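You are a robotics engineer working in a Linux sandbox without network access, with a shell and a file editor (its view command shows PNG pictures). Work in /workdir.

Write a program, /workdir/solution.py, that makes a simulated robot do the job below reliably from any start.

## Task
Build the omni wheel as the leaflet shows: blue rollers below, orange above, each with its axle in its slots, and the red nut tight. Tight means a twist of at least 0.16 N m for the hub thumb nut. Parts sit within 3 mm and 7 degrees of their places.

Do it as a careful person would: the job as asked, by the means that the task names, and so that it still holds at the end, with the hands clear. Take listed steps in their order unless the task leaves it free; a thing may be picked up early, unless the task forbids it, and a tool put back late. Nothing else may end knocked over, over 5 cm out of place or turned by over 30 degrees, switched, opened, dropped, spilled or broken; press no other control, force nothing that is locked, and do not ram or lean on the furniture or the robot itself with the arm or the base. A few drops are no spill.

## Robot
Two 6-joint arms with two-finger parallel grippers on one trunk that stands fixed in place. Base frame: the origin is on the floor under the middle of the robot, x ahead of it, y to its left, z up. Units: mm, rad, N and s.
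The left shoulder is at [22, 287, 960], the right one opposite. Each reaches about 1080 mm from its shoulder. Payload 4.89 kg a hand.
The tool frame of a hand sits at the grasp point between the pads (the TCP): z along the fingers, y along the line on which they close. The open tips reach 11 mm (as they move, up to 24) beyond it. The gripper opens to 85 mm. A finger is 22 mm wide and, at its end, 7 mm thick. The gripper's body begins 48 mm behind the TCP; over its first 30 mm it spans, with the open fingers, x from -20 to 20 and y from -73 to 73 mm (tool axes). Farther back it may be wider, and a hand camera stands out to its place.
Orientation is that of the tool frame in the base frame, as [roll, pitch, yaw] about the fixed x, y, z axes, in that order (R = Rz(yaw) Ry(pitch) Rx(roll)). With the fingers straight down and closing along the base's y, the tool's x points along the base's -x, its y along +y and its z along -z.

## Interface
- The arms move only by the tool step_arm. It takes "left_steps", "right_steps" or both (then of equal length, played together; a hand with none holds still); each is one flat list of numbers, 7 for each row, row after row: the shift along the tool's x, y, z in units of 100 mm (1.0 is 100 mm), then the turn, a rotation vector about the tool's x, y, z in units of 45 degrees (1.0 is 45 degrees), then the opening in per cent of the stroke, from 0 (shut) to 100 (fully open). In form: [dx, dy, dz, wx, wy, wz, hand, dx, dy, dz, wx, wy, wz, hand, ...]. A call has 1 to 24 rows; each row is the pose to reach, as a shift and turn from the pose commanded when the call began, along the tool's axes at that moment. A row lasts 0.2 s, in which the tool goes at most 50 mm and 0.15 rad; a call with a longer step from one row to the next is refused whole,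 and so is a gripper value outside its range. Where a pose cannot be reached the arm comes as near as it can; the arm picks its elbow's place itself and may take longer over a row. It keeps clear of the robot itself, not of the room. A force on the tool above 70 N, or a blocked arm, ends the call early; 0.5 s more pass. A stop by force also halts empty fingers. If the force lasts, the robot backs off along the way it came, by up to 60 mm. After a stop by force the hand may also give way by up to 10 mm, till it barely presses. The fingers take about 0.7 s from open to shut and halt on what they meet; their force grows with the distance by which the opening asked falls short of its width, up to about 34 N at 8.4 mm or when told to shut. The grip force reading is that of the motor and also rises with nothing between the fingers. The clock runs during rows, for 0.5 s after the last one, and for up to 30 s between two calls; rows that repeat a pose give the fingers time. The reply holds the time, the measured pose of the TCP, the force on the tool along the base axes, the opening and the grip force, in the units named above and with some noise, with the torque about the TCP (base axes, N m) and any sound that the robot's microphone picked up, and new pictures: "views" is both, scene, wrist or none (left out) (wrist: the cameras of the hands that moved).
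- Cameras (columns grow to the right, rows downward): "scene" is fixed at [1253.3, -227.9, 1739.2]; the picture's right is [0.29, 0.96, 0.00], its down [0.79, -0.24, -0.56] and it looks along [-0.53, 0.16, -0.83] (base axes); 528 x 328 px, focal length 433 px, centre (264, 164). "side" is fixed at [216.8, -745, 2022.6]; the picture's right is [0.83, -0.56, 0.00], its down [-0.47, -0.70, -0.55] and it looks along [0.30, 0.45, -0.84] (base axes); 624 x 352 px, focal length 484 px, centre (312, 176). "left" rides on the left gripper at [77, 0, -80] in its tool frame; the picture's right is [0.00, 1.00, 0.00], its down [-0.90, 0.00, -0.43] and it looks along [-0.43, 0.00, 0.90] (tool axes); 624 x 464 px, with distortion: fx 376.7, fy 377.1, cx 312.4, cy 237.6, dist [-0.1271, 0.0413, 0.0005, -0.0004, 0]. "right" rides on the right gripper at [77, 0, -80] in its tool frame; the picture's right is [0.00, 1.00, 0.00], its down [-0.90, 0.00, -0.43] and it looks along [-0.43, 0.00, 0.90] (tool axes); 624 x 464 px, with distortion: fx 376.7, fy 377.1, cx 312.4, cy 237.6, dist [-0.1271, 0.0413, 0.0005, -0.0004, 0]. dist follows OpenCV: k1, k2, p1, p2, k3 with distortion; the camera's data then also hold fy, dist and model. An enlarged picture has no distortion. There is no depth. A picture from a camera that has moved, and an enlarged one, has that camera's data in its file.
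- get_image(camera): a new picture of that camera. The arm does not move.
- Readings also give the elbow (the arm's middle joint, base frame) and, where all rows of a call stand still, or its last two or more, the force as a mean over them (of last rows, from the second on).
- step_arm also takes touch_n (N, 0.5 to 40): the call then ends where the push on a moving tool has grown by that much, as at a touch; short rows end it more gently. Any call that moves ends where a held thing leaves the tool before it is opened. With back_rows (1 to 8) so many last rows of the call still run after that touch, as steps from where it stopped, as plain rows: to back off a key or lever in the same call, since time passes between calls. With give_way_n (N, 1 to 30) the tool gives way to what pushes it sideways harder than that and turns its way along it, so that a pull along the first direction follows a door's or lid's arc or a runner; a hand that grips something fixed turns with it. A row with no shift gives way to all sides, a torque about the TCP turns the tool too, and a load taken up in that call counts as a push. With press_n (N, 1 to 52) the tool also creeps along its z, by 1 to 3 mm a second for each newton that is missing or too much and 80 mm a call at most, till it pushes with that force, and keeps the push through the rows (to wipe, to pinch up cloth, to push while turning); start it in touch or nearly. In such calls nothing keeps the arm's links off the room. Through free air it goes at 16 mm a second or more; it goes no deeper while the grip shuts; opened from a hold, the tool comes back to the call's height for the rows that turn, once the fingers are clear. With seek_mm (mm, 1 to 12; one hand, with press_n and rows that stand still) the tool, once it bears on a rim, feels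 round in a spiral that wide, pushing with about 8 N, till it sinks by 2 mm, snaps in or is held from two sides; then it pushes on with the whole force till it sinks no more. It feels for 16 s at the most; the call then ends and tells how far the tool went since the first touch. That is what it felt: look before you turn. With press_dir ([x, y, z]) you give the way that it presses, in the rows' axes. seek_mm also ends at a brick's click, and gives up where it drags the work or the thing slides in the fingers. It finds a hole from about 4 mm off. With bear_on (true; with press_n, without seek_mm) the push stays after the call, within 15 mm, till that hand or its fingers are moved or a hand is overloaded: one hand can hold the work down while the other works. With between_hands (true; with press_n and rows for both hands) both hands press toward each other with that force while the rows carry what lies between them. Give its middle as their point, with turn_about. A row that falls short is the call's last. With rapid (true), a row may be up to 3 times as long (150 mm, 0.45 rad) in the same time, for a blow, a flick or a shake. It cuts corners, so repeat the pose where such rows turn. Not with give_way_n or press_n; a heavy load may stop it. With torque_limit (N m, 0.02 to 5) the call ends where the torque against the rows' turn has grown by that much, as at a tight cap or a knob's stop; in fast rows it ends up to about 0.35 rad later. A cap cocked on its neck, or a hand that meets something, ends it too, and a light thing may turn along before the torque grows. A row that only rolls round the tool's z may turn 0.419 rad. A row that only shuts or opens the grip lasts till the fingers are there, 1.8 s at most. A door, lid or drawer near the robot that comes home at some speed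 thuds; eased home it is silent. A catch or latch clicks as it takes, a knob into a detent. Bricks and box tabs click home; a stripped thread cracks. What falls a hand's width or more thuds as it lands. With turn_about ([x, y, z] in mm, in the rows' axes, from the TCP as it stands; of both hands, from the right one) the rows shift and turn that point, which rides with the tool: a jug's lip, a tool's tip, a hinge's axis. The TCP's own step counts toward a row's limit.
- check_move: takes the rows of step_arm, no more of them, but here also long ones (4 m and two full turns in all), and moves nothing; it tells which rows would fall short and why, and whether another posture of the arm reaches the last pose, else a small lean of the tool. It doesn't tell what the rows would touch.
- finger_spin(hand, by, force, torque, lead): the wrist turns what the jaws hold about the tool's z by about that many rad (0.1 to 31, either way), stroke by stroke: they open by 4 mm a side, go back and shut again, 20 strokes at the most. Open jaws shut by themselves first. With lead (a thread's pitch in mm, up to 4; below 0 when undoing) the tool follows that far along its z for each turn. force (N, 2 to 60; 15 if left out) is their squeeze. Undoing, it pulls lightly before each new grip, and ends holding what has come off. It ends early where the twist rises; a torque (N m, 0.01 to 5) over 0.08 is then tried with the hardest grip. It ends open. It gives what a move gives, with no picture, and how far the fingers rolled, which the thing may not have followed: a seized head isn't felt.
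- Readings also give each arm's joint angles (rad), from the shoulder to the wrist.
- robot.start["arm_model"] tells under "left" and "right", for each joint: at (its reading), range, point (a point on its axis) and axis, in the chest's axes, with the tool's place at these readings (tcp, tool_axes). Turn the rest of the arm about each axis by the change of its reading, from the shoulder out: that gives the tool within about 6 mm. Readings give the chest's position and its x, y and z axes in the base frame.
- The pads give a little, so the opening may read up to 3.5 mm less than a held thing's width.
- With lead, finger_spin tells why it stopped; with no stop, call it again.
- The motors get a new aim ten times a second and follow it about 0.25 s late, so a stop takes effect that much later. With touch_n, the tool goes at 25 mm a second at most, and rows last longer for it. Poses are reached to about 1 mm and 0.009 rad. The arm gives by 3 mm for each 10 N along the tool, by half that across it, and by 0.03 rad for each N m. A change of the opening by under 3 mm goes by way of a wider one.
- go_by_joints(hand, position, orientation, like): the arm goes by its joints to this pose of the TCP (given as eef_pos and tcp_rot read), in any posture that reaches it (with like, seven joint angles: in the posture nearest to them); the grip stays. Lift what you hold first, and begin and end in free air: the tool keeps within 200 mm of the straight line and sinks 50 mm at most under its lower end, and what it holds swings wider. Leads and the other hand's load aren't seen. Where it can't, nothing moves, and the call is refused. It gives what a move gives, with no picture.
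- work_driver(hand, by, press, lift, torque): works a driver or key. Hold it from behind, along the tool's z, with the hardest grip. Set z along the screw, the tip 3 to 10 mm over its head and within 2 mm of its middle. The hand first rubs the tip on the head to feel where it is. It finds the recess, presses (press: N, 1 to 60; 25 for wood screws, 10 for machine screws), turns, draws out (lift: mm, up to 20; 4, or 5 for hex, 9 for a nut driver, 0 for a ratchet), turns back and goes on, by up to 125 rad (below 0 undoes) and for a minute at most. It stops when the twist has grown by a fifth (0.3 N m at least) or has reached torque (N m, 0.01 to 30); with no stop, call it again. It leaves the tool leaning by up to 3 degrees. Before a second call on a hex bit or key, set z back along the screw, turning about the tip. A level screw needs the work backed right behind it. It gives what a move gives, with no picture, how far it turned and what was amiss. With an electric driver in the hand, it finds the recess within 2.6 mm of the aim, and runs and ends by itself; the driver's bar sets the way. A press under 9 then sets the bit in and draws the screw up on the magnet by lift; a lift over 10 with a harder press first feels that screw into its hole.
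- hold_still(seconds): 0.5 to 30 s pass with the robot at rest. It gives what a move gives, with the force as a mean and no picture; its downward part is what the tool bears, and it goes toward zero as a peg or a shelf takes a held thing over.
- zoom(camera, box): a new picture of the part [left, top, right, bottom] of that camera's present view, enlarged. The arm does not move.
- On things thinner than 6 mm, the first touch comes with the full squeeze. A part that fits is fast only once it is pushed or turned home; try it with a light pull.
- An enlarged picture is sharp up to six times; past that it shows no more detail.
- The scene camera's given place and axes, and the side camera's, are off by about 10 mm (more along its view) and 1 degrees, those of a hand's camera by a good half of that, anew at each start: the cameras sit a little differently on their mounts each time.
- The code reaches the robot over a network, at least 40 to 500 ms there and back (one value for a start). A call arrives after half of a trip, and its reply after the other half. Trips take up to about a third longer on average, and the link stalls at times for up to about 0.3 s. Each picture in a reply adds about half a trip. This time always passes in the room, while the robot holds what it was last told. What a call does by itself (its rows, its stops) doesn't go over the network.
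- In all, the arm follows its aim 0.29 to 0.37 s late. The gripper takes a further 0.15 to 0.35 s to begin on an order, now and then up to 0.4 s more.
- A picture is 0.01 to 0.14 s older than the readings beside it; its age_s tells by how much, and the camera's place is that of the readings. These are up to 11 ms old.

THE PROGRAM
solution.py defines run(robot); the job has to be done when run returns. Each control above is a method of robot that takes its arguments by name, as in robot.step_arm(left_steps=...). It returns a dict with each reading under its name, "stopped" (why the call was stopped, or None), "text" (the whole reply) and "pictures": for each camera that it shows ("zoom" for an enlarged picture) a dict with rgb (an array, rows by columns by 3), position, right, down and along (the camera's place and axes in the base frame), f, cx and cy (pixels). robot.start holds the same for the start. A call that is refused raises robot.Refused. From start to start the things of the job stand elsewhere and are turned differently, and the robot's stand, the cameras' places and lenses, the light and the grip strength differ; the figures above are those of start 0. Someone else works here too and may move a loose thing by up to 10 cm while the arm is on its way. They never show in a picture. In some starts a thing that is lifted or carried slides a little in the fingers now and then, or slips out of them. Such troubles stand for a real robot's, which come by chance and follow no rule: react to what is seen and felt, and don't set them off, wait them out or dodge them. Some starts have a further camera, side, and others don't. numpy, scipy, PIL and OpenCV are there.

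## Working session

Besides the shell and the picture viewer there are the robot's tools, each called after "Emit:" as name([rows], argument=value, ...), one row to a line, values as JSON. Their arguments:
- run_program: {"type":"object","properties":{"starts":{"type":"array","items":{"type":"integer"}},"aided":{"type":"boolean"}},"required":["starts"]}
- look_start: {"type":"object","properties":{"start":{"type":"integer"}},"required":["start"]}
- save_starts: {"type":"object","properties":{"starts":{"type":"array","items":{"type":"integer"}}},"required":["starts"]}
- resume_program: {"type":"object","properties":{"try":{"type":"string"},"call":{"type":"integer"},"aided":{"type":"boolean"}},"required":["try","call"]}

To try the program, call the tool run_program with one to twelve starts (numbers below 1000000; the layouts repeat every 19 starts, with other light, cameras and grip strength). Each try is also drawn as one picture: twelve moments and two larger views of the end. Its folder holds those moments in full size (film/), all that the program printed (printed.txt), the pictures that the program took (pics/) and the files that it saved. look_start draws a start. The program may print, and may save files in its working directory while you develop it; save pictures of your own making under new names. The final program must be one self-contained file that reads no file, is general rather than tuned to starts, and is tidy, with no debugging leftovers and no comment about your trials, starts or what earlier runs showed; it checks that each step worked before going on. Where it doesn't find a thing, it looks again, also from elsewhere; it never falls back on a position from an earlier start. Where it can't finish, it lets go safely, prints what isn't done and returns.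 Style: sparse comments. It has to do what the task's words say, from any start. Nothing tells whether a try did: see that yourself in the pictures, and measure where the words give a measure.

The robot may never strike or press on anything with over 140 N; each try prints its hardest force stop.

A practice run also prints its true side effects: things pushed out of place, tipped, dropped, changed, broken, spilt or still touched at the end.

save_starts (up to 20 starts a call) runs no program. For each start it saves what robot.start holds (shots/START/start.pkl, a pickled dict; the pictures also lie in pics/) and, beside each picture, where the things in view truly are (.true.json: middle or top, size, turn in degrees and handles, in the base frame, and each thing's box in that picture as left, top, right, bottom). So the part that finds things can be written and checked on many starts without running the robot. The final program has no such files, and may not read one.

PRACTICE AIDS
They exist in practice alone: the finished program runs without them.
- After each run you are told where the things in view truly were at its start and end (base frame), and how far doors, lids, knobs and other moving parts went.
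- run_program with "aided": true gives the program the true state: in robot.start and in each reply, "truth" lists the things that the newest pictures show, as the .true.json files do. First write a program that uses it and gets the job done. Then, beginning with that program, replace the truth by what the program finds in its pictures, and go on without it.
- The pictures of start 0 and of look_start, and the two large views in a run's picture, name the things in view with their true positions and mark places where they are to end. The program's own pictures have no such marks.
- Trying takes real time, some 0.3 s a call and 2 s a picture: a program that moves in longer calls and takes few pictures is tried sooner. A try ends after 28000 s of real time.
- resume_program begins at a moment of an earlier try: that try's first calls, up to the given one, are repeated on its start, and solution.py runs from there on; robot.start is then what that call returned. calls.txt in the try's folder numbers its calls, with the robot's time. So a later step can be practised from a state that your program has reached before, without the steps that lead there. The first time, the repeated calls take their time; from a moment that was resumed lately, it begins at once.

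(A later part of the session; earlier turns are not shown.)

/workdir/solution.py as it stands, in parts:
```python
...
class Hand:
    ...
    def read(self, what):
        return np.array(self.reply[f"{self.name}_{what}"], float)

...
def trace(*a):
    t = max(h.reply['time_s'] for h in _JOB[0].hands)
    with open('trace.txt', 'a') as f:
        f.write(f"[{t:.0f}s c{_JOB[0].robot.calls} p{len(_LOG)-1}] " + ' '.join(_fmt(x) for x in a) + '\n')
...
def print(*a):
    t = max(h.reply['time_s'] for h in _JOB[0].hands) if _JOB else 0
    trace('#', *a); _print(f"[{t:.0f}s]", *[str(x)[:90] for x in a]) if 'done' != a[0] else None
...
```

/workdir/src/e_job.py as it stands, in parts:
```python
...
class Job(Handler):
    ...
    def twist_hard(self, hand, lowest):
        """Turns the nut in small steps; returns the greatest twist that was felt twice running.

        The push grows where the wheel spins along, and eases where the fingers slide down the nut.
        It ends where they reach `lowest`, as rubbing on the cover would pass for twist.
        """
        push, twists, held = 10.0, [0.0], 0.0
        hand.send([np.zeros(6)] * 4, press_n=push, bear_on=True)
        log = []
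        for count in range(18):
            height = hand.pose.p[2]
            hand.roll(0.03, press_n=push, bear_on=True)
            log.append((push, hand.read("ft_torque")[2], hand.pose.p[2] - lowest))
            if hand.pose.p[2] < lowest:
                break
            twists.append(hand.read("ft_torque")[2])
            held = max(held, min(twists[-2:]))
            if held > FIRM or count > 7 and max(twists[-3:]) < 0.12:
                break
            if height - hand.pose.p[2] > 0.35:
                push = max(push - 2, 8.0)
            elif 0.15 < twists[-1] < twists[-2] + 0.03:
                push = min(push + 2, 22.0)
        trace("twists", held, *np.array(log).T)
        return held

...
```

```bash
cd /workdir && cat src/b_vision.py src/c_hand.py
```

```text
def is_wood(tones):
    return (np.abs(tones[..., 1] - 0.04) < 0.12) & (np.abs(tones[..., 2] - 0.02) < 0.12)


def is_bare_table(tones):
    return (tones[..., 0] > -0.24) & (np.abs(tones[..., 1]) < 0.06) & (np.abs(tones[..., 2]) < 0.09)


def table_tint(views, area):
    """Log colour of the lighter wood within the area."""
    colours = np.concatenate([v.sample(v.rgb, v.project(area)).reshape(-1, 3) for v in views])
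    colours = np.log(colours[np.isfinite(colours[:, 0])] + 8)
    warmth = colours[:, 0] - colours[:, 2]
    wood = colours[np.abs(warmth - np.median(warmth)) < 0.15]
    return np.median(wood[wood.mean(1) >= np.median(wood.mean(1))], axis=0)


def solve(residuals, start, spread, loose):
    """Robust least squares with a prior of the given spread round zero."""
    count = len(residuals(start))
    weight = np.sqrt(40.0 / max(count, 40))

    def cost(x):
        r = residuals(x) / loose
        return np.r_[weight * np.sign(r) * np.sqrt(np.log1p(r * r)), x / spread]

    fit = least_squares(cost, start, x_scale=spread, diff_step=None, max_nfev=25, ftol=1e-4)
    return fit.x


def plate_edges(view, plate, pose, reach):
    """For each outline point: the nearest edge's pixel, its strength, and whether the point is in view."""
    offsets = np.arange(-reach - 0.8, reach + 0.81, 0.1)
    pixels = view.project(pose.apply(plate.points[:, None] + plate.normals[:, None] * offsets[:, None]))
    rgb = view.sample(view.rgb, pixels)
    seen = np.isfinite(rgb).all((1, 2))
    face = view.sample(view.rgb, view.project(pose.apply(plate.face))[None])[0]
    face = face[np.isfinite(face[:, 0])]
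    if len(face) < 3:
        return pixels[:, 0], np.zeros(len(pixels)), seen & False
    face = np.median(face, axis=0)
    rgb = np.nan_to_num(rgb)
    blur = max(1.5, 8.0 / view.scale(pose.p))
    slope = gaussian_filter1d(rgb, blur, axis=1, order=1) * blur / (face.mean() + 8)
    strength = np.hypot(slope.mean(-1), 2 * (slope[..., 0] - slope[..., 2]))
    inner = view.tones(np.roll(rgb, 7, axis=1))
    middle = inner[:, len(offsets) // 2]
    seen &= ~(is_blue(middle) | is_orange(middle) | is_red(middle))
    inner = inner - view.tones(face)
    likeness = np.exp(-(inner[..., 0] / 0.5) ** 2 - ((inner[..., 1] + inner[..., 2]) / 0.2) ** 2)
    peak = (strength >= np.roll(strength, 1, 1)) & (strength >= np.roll(strength, -1, 1))
    score = np.sqrt(strength) * likeness * peak * (np.abs(offsets) <= reach) * np.exp(-0.5 * (offsets / reach) ** 2)
    rows, best = np.arange(len(score)), score.argmax(1)
    return pixels[rows, best], score[rows, best] * seen, seen


def edge_errors(view, plate, pose, pixels, chosen, camera=None):
    camera = camera or view.camera
    eye, rays = pose.inverse().apply(camera.p), view.rays(pixels[chosen], camera) @ pose.R
    points = plate.points[chosen]
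    hits = eye + rays * ((points[:, 2] - eye[2]) / rays[:, 2])[:, None]
    return ((hits - points) * plate.normals[chosen]).sum(1)


RESTING = np.array([20, 20, 0.4, 2e-3, 2e-3, 0.3])
TILTED = np.array([20, 20, 10, 0.1, 0.1, 0.3])


def fit_plate(view, plate, start, spread, reaches=(3.0, 2.0, 1.2, 0.7)):
    """The plate's pose near `start`, and the share of its visible outline that fits."""
    x = np.zeros(6)
    for reach in reaches:
        pixels, score, seen = plate_edges(view, plate, start.nudged(x), reach)
        chosen = score > 0.08
        if chosen.sum() < 50:
            return start, 0.0
        x = solve(lambda x: edge_errors(view, plate, start.nudged(x), pixels, chosen), x, spread, reach / 5)
    pose = start.nudged(x)
    pixels, score, seen = plate_edges(view, plate, pose, 1.5)
    errors = edge_errors(view, plate, pose, pixels, score > 0.08)
    return pose, (np.abs(errors) < 0.35).sum() / max(seen.sum(), 150)


def spot_plates(view, plate, centre, half_x, half_y, cell=2.0):
    """Rough poses of what looks like the plate at the centre's height, with scores, best first."""
    points = grid(centre, half_x + 76, half_y + 76, cell)
    tones = view.sample(view.tones(), view.project(points))
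    seen = np.isfinite(tones[..., 0])
    inside = np.where(seen, plate.shows(tones), 0.35).astype(np.float32)
    outside = np.where(seen, plate.shows(tones) | HUB.shows(tones), 0.35).astype(np.float32)
    shape = grid(np.zeros(3), 76, 76, cell)
    radius, middle = np.linalg.norm(shape, axis=-1), len(shape) // 2
    yaws = [0.0] if plate.black else np.arange(0, FIFTH, FIFTH / 18)
    scores = []
    for yaw in yaws:
        body = np.float32(radius < 61)
        if not plate.black:
            corners = (plate.outline @ turn(UP * yaw).T)[:, 1::-1] / cell + middle
            body = cv2.fillPoly(body * 0, [np.int32(corners * 16)], 1.0, shift=4)
        rest = np.float32((radius < 72) & (body == 0))
        scores.append(cv2.matchTemplate(inside, body / body.sum(), cv2.TM_CCORR)
                      - cv2.matchTemplate(outside, rest / rest.sum(), cv2.TM_CCORR))
    best, which = np.max(scores, axis=0), np.argmax(scores, axis=0)
    found = []
    while best.max() > 0.3:
        i, j = np.unravel_index(best.argmax(), best.shape)
        found.append((float(best[i, j]), Pose(points[i + middle, j + middle], turn(UP * yaws[which[i, j]]))))
        cv2.circle(best, (int(j), int(i)), int(80 / cell), 0, -1)
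    return found


def hole_depth(view, pose):
    """How much darker than the face the middle of a grey plate is: the cover has a hole there, the hub a post."""
    light = view.tones()[..., 0]
    middle = view.sample(light, view.project(grid(pose.p + UP * COVER.boss_height, 10, 10, 1.0)))
    face = view.sample(light, view.project(pose.apply(COVER.face))[None])
    if np.isnan(middle).any() or np.isnan(face).all():
        return np.nan
    return np.nanmedian(face) - np.percentile(middle, 12)


def find_plate(view, plate, near, within=45.0, unlike_hub=False):
    """The plate's pose if it shows within that distance of the point, else None."""
    fits = []
    for _, rough in spot_plates(view, plate, near, within, within, 1.0 if within < 60 else 2.0)[:2]:
        starts = [rough]
        if plate.black:
            starts = [rough.nudged(np.r_[0, 0, 0, 0, 0, yaw]) for yaw in np.arange(0, FIFTH, FIFTH / 18)]
            starts = sorted(starts, key=lambda s: -plate_edges(view, plate, s, 3.0)[1].sum())[:3]
        for start in starts:
            for rise in (0.0, -7.0, 7.0):
                sight = start.p - view.camera.p
                fits.append(fit_plate(view, plate, start.shifted(sight * rise / sight[2]), TILTED, (4, 3, 2, 1.2, 0.7)))
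                if fits[-1][1] > 0.72:
                    break
            if fits[-1][1] > 0.72:
                break
    if not plate.black and not unlike_hub:
        fits = [f for f in fits if not (hole_depth(view, f[0]) > 0.8 if plate is HUB else hole_depth(view, f[0]) < 0.5)]
    pose, quality = max(fits, key=lambda f: f[1], default=(None, 0.0))
    return pose if quality > 0.5 else None


def fit_mount(sightings, hub):
    """The camera's true seat on the hand, from views of the hub; also the hub's pose and the worst misfit."""
    edges = []
    for view, pose in sightings:
        pixels, score, _ = plate_edges(view, HUB, pose, 0.7)
        edges.append((view, pixels, score > 0.08))

    def errors(x):
        return [edge_errors(v, HUB, hub.nudged(x[6:]), pixels, chosen, v.given.nudged(x[:6])) for v, pixels, chosen in edges]

    spread = np.r_[[30.0] * 3, [0.05] * 3, [100.0] * 3, 0.1, 0.1, 0.5]
    x = np.zeros(12)
    for loose in (5.0, 0.25):
        x = solve(lambda x: np.concatenate(errors(x)), x, spread, loose)
    return x[:6], hub.nudged(x[6:]), max(np.median(np.abs(e)) for e in errors(x))


def blobs(view, part, z):
    """Patches of the part's colour that are large enough: (place at height z, area in mm^2, mask)."""
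    mask = np.uint8(part.shows(view.tones())) & view.free
    mask = cv2.morphologyEx(mask, cv2.MORPH_OPEN, np.ones((3, 3), np.uint8))
    count, labels, stats, centres = cv2.connectedComponentsWithStats(mask)
    found = []
    for k in range(1, count):
        place = view.on_level(centres[k], z)
        cosine = unit(place - view.camera.p) @ view.camera.axis
        area = stats[k, cv2.CC_STAT_AREA] * cosine ** 3 / view.scale(place) ** 2
        if area > 120 and stats[k, cv2.CC_STAT_AREA] > 25:
            found.append((place, area, np.uint8(labels == k)))
    return found


def lies_on_wood(view, mask):
    rim = (cv2.dilate(mask, np.ones((15, 15), np.uint8)) > cv2.dilate(mask, np.ones((5, 5), np.uint8))) & (view.free > 0)
    return rim.any() and is_wood(view.tones()[rim]).mean() > 0.4


def round_edges(view, part, pose, reach):
    """The part's edge rows, with the offset of the picture's edge from each, and which are found and in view."""
    rows = part.edges(pose.inverse().apply(view.camera.p))
    offsets = np.arange(-reach - 1.0, reach + 1.01, 0.05)
    rgb = view.sample(view.rgb, view.project(pose.apply(rows[:, None, :3] + rows[:, None, 3:6] * offsets[:, None])))
    blur = max(3.0, 16.0 / view.scale(pose.p))
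    slope = np.linalg.norm(gaussian_filter1d(rgb, blur, axis=1, order=1, truncate=3), axis=-1) * blur
    hue = gaussian_filter1d(view.tones(rgb)[..., 1:] @ part.hue, blur, axis=1, truncate=2)
    drop = np.roll(hue, 12, 1) - np.roll(hue, -12, 1)
    crease = (rows[:, 6] == CREASE)[:, None]
    weight = np.where(crease, 0.4 * (np.abs(drop) < 0.3) * (hue > 0.3) * (reach < 2), np.clip(drop - 0.1, 0, 0.5))
    peak = (slope >= np.roll(slope, 1, 1)) & (slope >= np.roll(slope, -1, 1)) & (np.abs(offsets) <= reach)
    score = np.nan_to_num(np.sqrt(slope) * weight * peak * np.exp(-0.5 * (offsets / reach) ** 2))
    seen = np.isfinite(drop[:, len(offsets) // 2])
    return rows, offsets[score.argmax(1)], score.max(1) > 0.2, seen


def wrong_end_shows(view, nut):
    """Whether the picture belies which way round the nut is: a shaded groove surrounds its collar."""
    eye = nut.inverse().apply(view.camera.p)
    if abs(eye[2]) < np.hypot(eye[0], eye[1]):
        return False
    circles = np.array([ring(COLLAR_RADIUS + step, 36, np.sign(eye[2]) * NUT.half) for step in (-1.1, 1.1)])
    inner, outer = view.tones(view.sample(view.rgb, view.project(nut.apply(circles))))[..., 0]
    return (np.percentile(np.nan_to_num(inner - outer), 70) > 0.16) != (eye[2] < 0)


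def fit_round(view, part, start, spread, reaches=(5.0, 2.5, 1.2, 0.7, 0.5)):
    """The part's pose near `start`, and the share of its visible outline that fits."""
    x = np.zeros(5)
    for reach in reaches:
        pose = start.nudged(np.r_[x, 0])
        rows, offsets, found, _ = round_edges(view, part, pose, reach if reach > 1 or part is not NUT else 1.0)
        if found.sum() < 15:
            return start, 0.0
        rows, normals = rows[found], rows[found, 3:6] @ pose.R.T
        targets = pose.apply(rows[:, :3]) + normals * offsets[found, None]
        weights = np.where(rows[:, 6] == BORE, 2.0, 0.3 if part is NUT else 1.0)

        def errors(x):
            return weights * ((start.nudged(np.r_[x, 0]).apply(rows[:, :3]) - targets) * normals).sum(1)

        x = solve(errors, x, np.array(spread), reach / 4)
    pose = start.nudged(np.r_[x, 0])
    if part is NUT and wrong_end_shows(view, pose):
        return pose, 0.0
    rows, offsets, found, seen = round_edges(view, part, pose, 1.5)
    good = found & (np.abs(offsets) < np.where((rows[:, 6] == RIM) & (part is NUT), 0.9, 0.35))
    counted = seen & (rows[:, 6] != CREASE)
    return pose, (good & counted).sum() / max(counted.sum(), 40)


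def lying(place, yaw):
    """Pose of a round part on its side, with its axis along `yaw` and its x axis up."""
    return Pose(place, np.c_[UP, heading(yaw - np.pi / 2), heading(yaw)])


def best_fit(view, part, starts):
    best = (None, 0.0)
    for start, spread in starts:
        best = max(best, fit_round(view, part, start, spread), key=lambda fit: fit[1])
        if best[1] > 0.8:
            break
    return best


def find_round(view, part, near, within):
    """The pose of the loose part that is nearest to the point, else None."""
    patches = [b for b in blobs(view, part, near[2]) if apart(b[0], near) < within and b[1] > 200]
    for place, area, mask in sorted(patches, key=lambda b: apart(b[0], near)):
        spots = view.on_level(np.argwhere(mask)[::5, ::-1].astype(float), near[2])[:, :2]
        spreads, axes = np.linalg.eigh(np.cov(spots.T))
        yaw = bearing(axes[:, 1])
        places = [place]
        if area > 900 and part is not NUT:
            places += [place + side * np.sqrt(spreads[1]) * heading(yaw) for side in (-0.85, 0.85)]
        starts = [(lying(p, yaw + off), (8, 20, 20, 1.0, 0.2)) for off in (0, 0.7, -0.7, 1.57) for p in places]
        if part is NUT:
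            tilts = [np.eye(3)] + [turn(0.5 * heading(k * FIFTH)) for k in range(5)]
            starts = [(Pose(place, R), (20, 20, 8, 0.3, 0.3)) for R in tilts] + starts
            starts = [(start.nudged(np.r_[0, 0, 0, over, 0, 0]), spread) for start, spread in starts for over in (0, np.pi)]
        pose, quality = best_fit(view, part, starts)
        if quality > 0.55:
            return pose
    return None


def fit_held(view, part, guess):
    """The pose of a round part between the fingers, and how well it fits."""
    hinge, ahead = view.tool.R[:, 1], view.tool.R[:, 0]
    starts = [guess.turned(hinge * pitch, guess.p).shifted(ahead * shift)
              for shift in (0, -7, 7) for pitch in (0, -0.35, 0.35)]
    return best_fit(view, part, [(start, (4, 4, 4, 0.3, 0.3)) for start in starts])


class Hand:
    """One arm with its gripper and camera."""

    def __init__(self, robot, name):
        self.robot, self.name = robot, name
        self.reply = robot.start
        self.lens = robot.start["pictures"][name]
        model = robot.start["arm_model"][name]
        self.base = np.add(robot.start["chest position"], model["point"][0])
        self.side = np.sign(self.base[1])
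        self.mount, self.bias = np.zeros(6), np.zeros(3)
        self.calibrated = False
        self.offsets = []
        self.tint = np.zeros(3)
        self.opening = 85.0
        self.load, self.held, self.hold_width = None, None, 0.0

    def read(self, what):
        return np.array(self.reply[f"{self.name}_{what}"], float)

    @property
    def gap(self):
        return float(self.read("finger_gap"))

    @property
    def pose(self):
        """The tool's pose, in the same terms as the places that its camera reports."""
        offset = self.bias + (np.median(self.offsets, axis=0) if self.offsets else 0.0)
        return Pose(self.read("eef_pos") + offset, Rotation.from_euler("xyz", self.read("tcp_rot")).as_matrix())

    @property
    def touched(self):
        return "as much as was asked" in (self.reply["stopped"] or "")

    @property
    def holds(self):
        return self.load is not None and self.gap > self.hold_width - 5

    def check_load(self, stopped):
        if not self.holds or stopped and not self.touched:
            raise Trouble(f"trouble with the {self.load.name}: {stopped or 'it left the fingers'}")

    def toward(self, point):
        return bearing(point - self.base)

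    def reaches(self, pose):
        wrist = pose.p - HAND_LENGTH * pose.axis - self.base
        radius = np.hypot(wrist[0], wrist[1])
        if radius < 250:
            return False
        ahead = heading(bearing(wrist) + self.side * np.arcsin(ARM_SIDESTEP / radius))
        across = np.cross(UP, ahead)
        end = wrist - WRIST_LINK * unit(np.cross(pose.axis, across))
        return np.hypot(end @ ahead, end[2]) <= ARM_SPAN

    def leaned(self, pose, about, rise=0.0, most=0.6):
        """The pose leant towards the shoulder, about a point, as little as the reach needs."""
        hinge = heading(self.toward(about) - np.pi / 2)
        for lean in np.arange(0.0, most, 0.02):
            tried = pose.turned(hinge * lean, about)
            if self.reaches(tried) and self.reaches(tried.shifted(UP * rise)):
                return tried
        return None

    def within_reach(self, pose):
        """The pose, drawn in towards the shoulder if it lies too far out."""
        for _ in range(100):
            if self.reaches(pose):
                break
            pose = pose.shifted(-5 * heading(self.toward(pose.p)))
        return pose

    def send(self, rows, **options):
        """Plays rows of (shift, turn) along the tool's axes; returns why it stopped early, if it did."""
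        percent = float(np.clip((self.opening + 0.6) / 0.872, 0, 100)) if self.opening > 0 else 0.0
        if self.opening >= 85:
            percent = 100.0
        steps = [float(v) for row in rows for v in (*row[:3] / 100, *row[3:] / (np.pi / 4), percent)]
        try:
            self.reply = self.robot.step_arm(**{self.name + "_steps": steps}, **options)
        except self.robot.Refused as refusal:
            raise Trouble(f"a move was refused: {refusal}")
        return self.reply["stopped"]

    def turning(self, start, stop):
        """The tool's axes as a function of the share of the way, and the angle that they turn through."""
        # The wrist cannot roll past the direction that points back at the shoulder.
        rolls = [wrap(s.yaw - self.toward(s.p) - np.pi) for s in (start, stop)]
        roll = UP * (rolls[1] - rolls[0] + self.toward(stop.p) - self.toward(start.p))
        tilt = Rotation.from_matrix(stop.R @ (turn(roll) @ start.R).T).as_rotvec()
        return lambda f: turn(f * tilt) @ turn(f * roll) @ start.R, np.linalg.norm(roll) + np.linalg.norm(tilt)

    def move(self, *stops, step=45.0, **options):
        """Goes through the poses on straight lines; returns why it stopped early, if it did."""
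        path = [self.pose]
        for stop in stops:
            start = path[-1]
            axes, angle = self.turning(start, stop)
            count = int(max(np.linalg.norm(stop.p - start.p) / step, angle / 0.135)) + 1
            path += [Pose(start.p + f * (stop.p - start.p), axes(f)) for f in np.arange(1, count + 1) / count]
        if "touch_n" not in options:
            path.append(path[-1])
        while len(path) > 1:
            origin, rows = path[0].inverse(), []
            for pose in path[1:25]:
                local = origin @ pose
                rotation = Rotation.from_matrix(local.R).as_rotvec()
                if np.linalg.norm(rotation) > 3.0:
                    break
                rows.append(np.r_[local.p, rotation])
            stopped = self.send(rows, **options)
            if stopped:
                return stopped
            path = path[len(rows):]
        return None

    def settle(self, goal, tolerance):
        """Goes to a pose near by and corrects what is left across the way down."""
        for _ in range(4):
            stopped = self.move(goal, step=15.0)
            if stopped:
                raise Trouble(f"the {self.name} arm stopped: {stopped}")
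            if apart(self.pose.p, goal.p) < tolerance:
                break

    def grip(self, opening):
        self.opening = opening
        self.send([np.zeros(6)] * 2)

    def shut_on(self, part, width):
        self.grip(0)
        if not width - 4.5 < self.gap < width + 2.5:
            raise Trouble(f"the fingers shut to {self.gap:.0f} mm on the {part.name}")
        self.hold_width = width

    def roll(self, angle, shift=(0, 0, 0), **options):
        """Shifts along the tool's axes, and then turns about its z, clockwise as seen from above."""
        angles = np.linspace(0, angle, int(abs(angle) / 0.405) + 2)
        return self.send([np.r_[shift, 0, 0, a] for a in (*angles, angle)], **options)

    def viewpoint(self, target, distance, yaw, aim=0.3, pitch=0.0):
        """A reachable pose that shows the target `aim` off the tool's axis."""
        R = pointing_down(yaw) @ turn([0, -pitch, 0])
        sight = R @ np.array([-np.sin(aim), 0, np.cos(aim)])
        pose = Pose(target - distance * sight - R @ CAMERA_AT, R)
        return self.leaned(pose, target, most=0.9) or self.within_reach(pose)

    def look(self, centre=None, radius=0.0):
        """A picture of the whole view, or enlarged round a ball of that radius."""
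        height, width = self.lens["rgb"].shape[:2]
        box = np.array([0.0, 0.0, width, height])
        if centre is not None:
            camera = (self.pose @ Pose(CAMERA_AT, CAMERA_AXES)).nudged(self.mount)
            q = camera.inverse().apply(centre)
            xy = q[:2] / max(q[2], 30.0)
            xy *= 1 + self.lens["dist"][0] * min(xy @ xy, 1.0)
            share = np.clip(2.1 * radius * self.lens["f"] / max(q[2], 30.0) / height, 1 / 6, 1)
            half = box[2:] * share / 2
            middle = np.clip(xy * self.lens["f"] + (self.lens["cx"], self.lens["cy"]), half, box[2:] - half)
            box = np.r_[middle - half, middle + half]
        picture = self.robot.zoom(camera=self.name, box=[int(round(v)) for v in box])["pictures"]["zoom"]
        view = View(picture, self, self.gap + 2.3 * (self.opening == 0))
        self.offsets.append(view.tool.p - self.bias - self.read("eef_pos"))
        return view
```

```bash
cd /workdir && cat src/d_bench.py; cat lint.py
```

```text
@dataclass(eq=False)
class Thing:
    """A loose part and where it was last seen."""
    part: object
    place: np.ndarray


def room(tool, gap, points):
    """Least distance between the hand and the points; below zero where they collide."""
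    x, y, z = tool.inverse().apply(points).T
    back = tip_reach(gap) - z
    half_x = np.interp(back, [38, 45, 72, 100], [11, 14, 20, 38])
    half_y = gap / 2 + np.interp(back, [0, 10, 38, 51, 85], [7.5, 9, 17, 30.5, 49])
    fingers = np.max([np.abs(x) - half_x, np.abs(y) - half_y, -back], axis=0)
    camera = np.max([np.abs(x - 60) - 45, np.abs(y) - 30, z + 60], axis=0)
    return np.minimum(fingers, camera).min(initial=np.inf)


def leaning_sheet(cells, covered):
    """Points on a sheet that leans back from the near edge of any wide patch of covered table."""
    covered = cv2.morphologyEx(np.uint8(covered), cv2.MORPH_CLOSE, np.ones((3, 9), np.uint8))
    wide = cv2.morphologyEx(covered, cv2.MORPH_OPEN, np.ones((1, int(220 / CELL) | 1), np.uint8))
    feet = [cells[wide[:, j].argmax(), j] for j in range(0, wide.shape[1], 4) if wide[:, j].any()]
    return np.array([foot + (0.55 * h, 0, h) for foot in feet for h in range(0, 200, 12)]).reshape(-1, 3)


def spaced_along(corners, spacing):
    """Evenly spaced points on the level line through the corners, and their distances from its start."""
    marks = np.r_[0, np.cumsum([apart(a, b) + 1e-6 for a, b in zip(corners, corners[1:])])]
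    steps = np.linspace(0, marks[-1], int(marks[-1] / spacing) + 2)
    return np.array([np.interp(steps, marks, column) for column in np.transpose(corners)]).T, steps


class Bench:
    """The two hands and what they know of the table."""

    def __init__(self, robot):
        self.robot = robot
        self.hands = [Hand(robot, "left"), Hand(robot, "right")]
        self.table = BENCH_HEIGHT
        self.cells = grid(np.array([750.0, 0.0, 0.0]), 400, 760, CELL)
        self.bare, self.near_edge, self.leaflet = None, 0.0, np.zeros((0, 3))
        self.things, self.misses = [], []
        self.stack, self.seated = [HUB], []
        self.wheel, self.wheel_doubt = None, 0.0
        self.active = self.hands[0]

    @property
    def top(self):
        return self.stack[-1]

    @property
    def rise(self):
        return sum(plate.thickness for plate in self.stack[1:])

    @property
    def hub(self):
        """The hub plate's pose; `wheel` is that of the plate on top."""
        return self.wheel.backed(self.rise)

    def hand_for(self, point):
        """The hand that is at work, if the point lies handy for it, else the nearer one."""
        if apart(self.active.base, point) < 840 and point[1] * self.active.side > -130:
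            return self.active
        return min(self.hands, key=lambda hand: apart(hand.base, point))

    def park(self, hand):
        home = Pose(np.array([500.0, 440.0 * hand.side, self.table + 260]), pointing_down(0))
        if np.linalg.norm(hand.pose.p - home.p) > 20:
            self.travel(hand, home)

    def use(self, hand):
        for other in self.hands:
            if other is not hand:
                self.park(other)
        self.active = hand
        return hand

    def obstacles(self, without=None):
        """Upright cylinders as (middle of the top, radius)."""
        found = []
        for thing in self.things:
            if thing is without:
                continue
            if isinstance(thing.part, Plate):
                found += [(thing.place, 62.0), (thing.place + UP * thing.part.boss_height, thing.part.boss_radius)]
            else:
                found.append((thing.place + UP * 11, 18.0))
        if self.active.load is not HUB:
            wheel = [(self.hub.p + UP * STUD_TOP, 4.0), (self.hub.p + UP * POST_TOP, 9.0), (self.wheel.p + UP * 9, 63.0)]
            found += [(top, radius + self.wheel_doubt) for top, radius in wheel]
        return found

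    def low_way(self, hand, goal):
        """Poses that take the load to above or below the goal.

        A dropped part bounces and rolls, so the way keeps low, and away from the table's edge.
        """
        start, part = hand.pose, hand.load
        hang = np.linalg.norm(hand.held.p) + part.rest + 8 + 40 * (slant(goal.axis) > 0.6)
        axes, _ = hand.turning(start, goal)
        detours = [(start.p, goal.p)]
        if isinstance(part, Round):
            detours += [(start.p + (x, 0, 0), via) for x in (0, 40, 80, 120) for via in (goal.p, *goal.p + ring(70, 8))]
        ways = []
        for detour in detours:
            points, steps = spaced_along([start.p, *detour, goal.p], 20.0)
            floor = np.full(len(points), max(self.table + 30, start.p[2] - hang))
            for top, radius in self.obstacles():
                near = np.linalg.norm((points - top)[:, :2], axis=1) < radius + max(part.span + 12, 38)
                floor[near] = np.maximum(floor[near], top[2])
            floor = maximum_filter1d(floor, 3)
            poses = [Pose(p, axes(s / steps[-1])).at_height(z + hang) for p, s, z in zip(points, steps, floor)]
            risk = (floor - self.table) * (1 + 60 * np.exp((self.near_edge - points[:, 0]) / 35))
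            barred = sum(not hand.reaches(pose) or room(pose, part.width, self.leaflet) < 5 for pose in poses)
            ways.append((risk.mean() * steps[-1] * (1 + 10 * barred), poses))
        return min(ways, key=lambda way: way[0])[1]

    def travel(self, hand, goal):
        """Moves an empty hand, above all the parts."""
        start, stops = hand.pose, [goal]
        if apart(start.p, goal.p) > 25 or abs(wrap(start.yaw - goal.yaw)) > 0.3:
            stops = [end.at_height(self.table + 115) for end in (start, goal) if end.p[2] < self.table + 115] + stops
        stopped = hand.move(*stops)
        if stopped:
            raise Trouble(f"the {hand.name} arm stopped: {stopped}")

    def view_of(self, hand, target, distance, radius, yaw=0.0, aim=0.3, pitch=0.0):
        self.travel(self.use(hand), hand.viewpoint(target, distance, hand.toward(target) + yaw, aim, pitch))
        return hand.look(target, radius)

    def overview(self, stations):
        views = []
        for hand in self.hands:
            self.use(hand)
            for x, y in stations:
                pose = Pose(np.array([x, y * hand.side, self.table + 390]), pointing_down(0) @ turn([0, -0.12, 0]))
                self.travel(hand, hand.within_reach(pose))
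                views.append(hand.look())
            if not hand.tint.any():
                hand.tint = table_tint(views[-len(stations):], grid(np.array([800, 0, self.table]), 150, 500, 8))
        return views

    def plates_in(self, views, plate, z):
        """Rough places of what looks like the plate, best first."""
        found = []
        for view in views:
            for score, pose in spot_plates(view, plate, np.array([780.0, 0.0, z]), 330, 700):
                depth = 1.0 if plate.black else hole_depth(view, pose)
                if plate is HUB and depth > 0.7 or plate is COVER and len(self.stack) < 3 and depth < 0.62:
                    score -= 0.3
                found.append((score, pose.p))
        places = []
        for score, place in sorted(found, key=lambda f: -f[0]):
            if score > 0.42 and all(apart(place, other) > 50 for other in places):
                places.append(place)
        return places

    def loose_in(self, views, part):
        """Rough places of parts of this kind that lie beside the wheel, best first."""
        if isinstance(part, Plate):
            places = self.plates_in(views, part, self.table + 6 + part.thickness)
            return [place for place in places if apart(place, self.wheel.p) > 40][:2]
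        plates = [thing.place for thing in self.things if isinstance(thing.part, Plate)]
        patches, places = [], []
        for view in views:
            view.blank(np.r_[self.wheel.apply(ring(64, 30, 8)), self.hub.apply(ring(64, 30, -HUB.thickness))])
            patches += [(place, area) for place, area, mask in blobs(view, part, self.table + 13)
                        if lies_on_wood(view, mask) or any(apart(place, plate) < 75 for plate in plates)]
        for place, area in sorted(patches, key=lambda patch: -patch[1]):
            if 200 < area < 1600 and all(apart(place, other) > 24 for other in places):
                places.append(place)
        return places

    def take_stock(self, views):
        """Lists the loose parts and maps the bare table."""
        self.things = []
        for part in (SPOKE, COVER, BLUE, ORANGE, NUT):
            if part not in self.stack:
                self.things += [Thing(part, place) for place in self.loose_in(views, part)]
        cells = self.cells + UP * self.table
        tones = np.array([v.sample(cv2.GaussianBlur(v.tones(), (0, 0), 1), v.project(cells)) for v in views])
        votes = is_bare_table(tones).sum(0) / np.maximum(np.isfinite(tones[..., 0]).sum(0), 1)
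        bare = np.uint8((votes >= 0.5) | (self.distances(self.wheel.p) < 78))
        self.bare = cv2.morphologyEx(cv2.medianBlur(bare, 5), cv2.MORPH_OPEN, np.ones((5, 5), np.uint8)) > 0
        self.near_edge = np.median(cells[self.bare.argmax(0), 0, 0][self.bare.any(0)])
        self.leaflet = leaning_sheet(cells, ~is_wood(tones).any(0) & (cells[..., 0] > self.wheel.p[0]))

    def distances(self, point):
        return np.hypot(self.cells[..., 0] - point[0], self.cells[..., 1] - point[1])

    def clearance(self, overlook=0.0):
        """Distance from each cell to the end of the bare table, overlooking things of that size."""
        size = int(overlook / CELL) | 1
        kernel = cv2.getStructuringElement(cv2.MORPH_ELLIPSE, (size, size))
        bare = cv2.morphologyEx(np.uint8(self.bare), cv2.MORPH_CLOSE, kernel)
        return cv2.distanceTransform(np.pad(bare, 1), cv2.DIST_L2, 5)[1:-1, 1:-1] * CELL

    def cheapest(self, cost):
        return self.cells[np.unravel_index(cost.argmin(), cost.shape)] + UP * self.table

    def free_spot(self, hand, radius, shunned):
        """A place on the bare table, near the hand and in easy reach, with room for something of this radius."""
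        space = self.clearance(12.0)
        for top, r in [*self.obstacles(), *shunned]:
            space = np.minimum(space, self.distances(top) - r)
        too_far = np.maximum(self.distances(hand.base) - 840, 0)
        return self.cheapest(self.distances(hand.pose.p) + 20 * np.maximum(radius + 30 - space, 0) + 5 * too_far)

    def work_site(self):
        """A level place for the hub in easy reach of both arms, with few loose parts on it."""
        reach = np.max([self.distances(hand.base) for hand in self.hands], axis=0)
        cost = 0.1 * self.distances(self.wheel.p) + 3 * np.maximum(reach - 818, 0)
        cost += 1.5 * np.maximum(self.near_edge + 140 - self.cells[..., 0], 0)
        cost += 10 * np.maximum(90 - self.clearance(60.0), 0)
        for thing in self.things:
            plate = isinstance(thing.part, Plate)
            cost += (1000 if plate else 40) * (self.distances(thing.place) < SITE_RADIUS + (50 if plate else 0))
        return self.cheapest(cost)

    def best_pose(self, hand, choices, gap, without=None, lift=40.0):
        """Of (tool pose, cost) pairs, the reachable one with the least cost and room round the hand."""
        place = choices[0][0].p
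        points = [top + ring(r, 24) for top, r in self.obstacles(without) if r < 50 or apart(top, place) > r + 3]
        points = np.concatenate([*points, self.leaflet])
        points = points[np.linalg.norm(points - place, axis=1) < 250]
        rated = []
        for pose, cost in choices:
            askance = abs(wrap(pose.yaw - np.pi - hand.toward(pose.p)))
            if askance < 2.5 and hand.reaches(pose) and hand.reaches(pose.shifted(UP * lift)):
                rated.append((cost + 0.05 * askance + 0.1 * np.clip(2.5 - room(pose, gap, points), 0, 15), pose))
        if not rated:
            raise Trouble(f"the {hand.name} arm cannot reach {place.round()}")
        return min(rated, key=lambda r: r[0])[1]


import ast,builtins,sys,numpy as np,cv2
src=open('/workdir/solution.py').read();t=ast.parse(src)
defs=set(dir(builtins));attrs=set()
for n in ast.walk(t):
    if isinstance(n,(ast.FunctionDef,ast.ClassDef)): defs.add(n.name);attrs.add(n.name)
    if isinstance(n,ast.Name) and isinstance(n.ctx,ast.Store): defs.add(n.id);attrs.add(n.id) if False else 0
    if isinstance(n,ast.arg): defs.add(n.arg)
    if isinstance(n,ast.alias): defs.add((n.asname or n.name).split('.')[0])
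    if isinstance(n,ast.ExceptHandler) and n.name: defs.add(n.name)
    if isinstance(n,ast.Attribute) and isinstance(n.ctx,ast.Store): attrs.add(n.attr)
    if isinstance(n,ast.ClassDef):
        for b in n.body:
            if isinstance(b,ast.AnnAssign): attrs.add(b.target.id)
            if isinstance(b,ast.Assign): attrs.add(b.targets[0].id)
used={n.id for n in ast.walk(t) if isinstance(n,ast.Name) and isinstance(n.ctx,ast.Load)}
print('undefined',used-defs)
known=attrs|set(dir(np))|set(dir(cv2))|set(dir(np.ndarray))|set(dir(list))|set(dir(dict))|set(dir(str))|set(dir(np.linalg))
ua={n.attr for n in ast.walk(t) if isinstance(n,ast.Attribute) and isinstance(n.ctx,ast.Load)}
print('attrs?',ua-known)
top={x.id for n in t.body if isinstance(n,ast.Assign) for y in n.targets for x in ast.walk(y) if isinstance(x,ast.Name)}|{n.name for n in t.body if isinstance(n,(ast.FunctionDef,ast.ClassDef))}
print('unused',top-used,attrs-ua-used-top)
import symtable
def walk(s,outer):
    for y in s.get_symbols():
        if y.is_global() and y.is_referenced() and y.get_name() not in outer: print('global?',s.get_name(),y.get_name())
    for c in s.get_children(): walk(c,outer)
st=symtable.symtable(src,'s','exec');walk(st,{y.get_name() for y in st.get_symbols() if y.is_assigned() or y.is_imported() or y.is_namespace()}|set(dir(builtins)))
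print('long',[i+1 for i,l in enumerate(src.split('\n')) if len(l)>125][:30])
```

```bash
cd /workdir && cp -r src tmp/src_v4_debug && cp solution.py tmp/solution_debug_v4.py && mkdir -p final && cp src/[a-w]_*.py final/ && python3 - <<'EOF'
import re
p='/workdir/final/e_job.py'
L=open(p).read().split('\n')
L=[l for l in L if 'trace(' not in l and l.strip()!='log = []' and 'log.append(' not in l]
open(p,'w').write('\n'.join(L))
def sub(p,a,b):
    s=open(p).read(); assert s.count(a)==1,(a,s.count(a)); open(p,'w').write(s.replace(a,b))
sub('/workdir/final/d_bench.py',"        self.robot = robot\n","")
sub('/workdir/final/b_vision.py',"""    fit = least_squares(cost, start, x_scale=spread, diff_step=None, max_nfev=25, ftol=1e-4)
    return fit.x
""","""    return least_squares(cost, start, x_scale=spread, max_nfev=25, ftol=1e-4).x
""")
EOF
grep -n "self.robot\|\.robot\." final/*.py
cat final/*.py > solution.py; python3 lint.py; wc -l solution.py; grep -n -i "trace\|debug\|pickle\|open(\|truth\|start [0-9]\|trial" solution.py; grep -n "#" solution.py; diff <(cat src/[a-w]_*.py) solution.py; tail -c 200 solution.py | cat -A | tail -5
```

```text
final/c_hand.py:5:        self.robot, self.name = robot, name
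final/c_hand.py:80:            self.reply = self.robot.step_arm(**{self.name + "_steps": steps}, **options)
final/c_hand.py:81:        except self.robot.Refused as refusal:
final/c_hand.py:161:        picture = self.robot.zoom(camera=self.name, box=[int(round(v)) for v in box])["pictures"]["zoom"]
undefined set()
attrs? {'x', 'as_matrix', 'Refused', 'as_rotvec', 'from_rotvec', 'step_arm', 'start', 'zoom', 'from_euler', 'from_matrix'}
unused {'run'} {'__matmul__', '__init__'}
global? top self
long []
1591 solution.py
23:LEANS = (-0.5, 1.0)  # how far the hand can lean over the table, with its camera down and with its camera up
24:TIGHT, FIRM = 0.22, 0.3  # N m: the least twist taken as tight (the job asks for 0.16), and the twist aimed for
690:        # The wrist cannot roll past the direction that points back at the shoulder.
1020:    # Where the middle of its head lies on the pads, so that their corners clear the table before and after.
1219:        # A roller that lies against something is taken by the ends of its axle.
1275:            # A hand that leans far does so across the arm's line, which keeps the wrist off the table.
1456:            # From here the camera sees the wheel past the rim of what the hand holds.
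356,357c356
<     fit = least_squares(cost, start, x_scale=spread, diff_step=None, max_nfev=25, ftol=1e-4)
<     return fit.x
---
>     return least_squares(cost, start, x_scale=spread, max_nfev=25, ftol=1e-4).x
808d806
<         self.robot = robot
1246d1243
<         trace("carry", hand.pose.p.round(), goal.p.round(), [p.p.round() for p in way[::3]])
1384d1380
<             if quality: trace("pocket", k, ends - [[0, 0, -20], [0, 0, 20]], quality)
1425d1420
<             trace("down", hand.pose.p - tool.p, hand.read("wrist_force"), hand.held.p, hand.held.axis)
1469d1463
<             trace("mount", hand.pose.p - tool.p, hand.held.p, hand.held.axis, hand.touched)
1472d1465
<                 trace("seek", hand.pose.p - tool.p, hand.reply)
1474d1466
<                 trace("mount", hand.pose.p - tool.p, hand.touched)
1484d1475
<         trace("plate", self.wheel.inverse().apply(pose.p), np.degrees(wrap(pose.yaw - self.wheel.yaw, FIFTH)), pose.axis)
1528d1518
<             trace("stroke", hand.pose.p - grasp.p, wrap(hand.pose.yaw - np.pi - hand.toward(hand.pose.p)), hand.read("wrist_force"), hand.read("ft_torque"))
1548d1537
<         log = []
1552d1540
<             log.append((push, hand.read("ft_torque")[2], hand.pose.p[2] - lowest))
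1563d1550
<         trace("twists", held, *np.array(log).T)
1573d1559
<         trace("nut", pose.p - self.wheel.p, height, pose.axis)
     print("The wheel is built and its nut is tight.")$
    except GiveUp as reason:$
        print(f"Not done: {'; '.join(step[0] for step in steps)} ({reason}).")$
    finally:$
        job.clear_off()$
```

```bash
cd /workdir && python3 - <<'EOF'
def sub(p,a,b):
    s=open(p).read(); assert s.count(a)==1,(a,s.count(a)); open(p,'w').write(s.replace(a,b))
for d in ('final','src'):
    sub(f'/workdir/{d}/e_job.py',"    except GiveUp as reason:\n","    except Exception as reason:\n")
EOF
cat final/*.py > solution.py; python3 lint.py
python3 - <<'EOF'
import re
L=open('/workdir/solution.py').read().split('\n')
for i,l in enumerate(L):
    if re.match(r'(def |class |@dataclass)',l) and not L[i-1].startswith('@'):
        n=0
        while L[i-1-n]=='': n+=1
        if n!=2: print(i+1,n,l)
    if l.rstrip()!=l: print('trail',i+1)
s='\n'.join(L); print('\n\n\n\n' in s)
EOF
python3 -c "
import importlib.util
sp=importlib.util.spec_from_file_location('s','/workdir/solution.py');m=importlib.util.module_from_spec(sp)
import sys; sys.modules['s']=m; sp.loader.exec_module(m);print(m.run)"; md5sum solution.py; rm -rf __pycache__
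```

```text
undefined set()
attrs? {'zoom', 'x', 'step_arm', 'start', 'Refused', 'from_rotvec', 'as_rotvec', 'as_matrix', 'from_euler', 'from_matrix'}
unused {'run'} {'__init__', '__matmul__'}
global? top self
long []
False
<function run at 0x7fa0c060d800>
8db2dd3c9d84b312e73a6120be5b2373  solution.py
```

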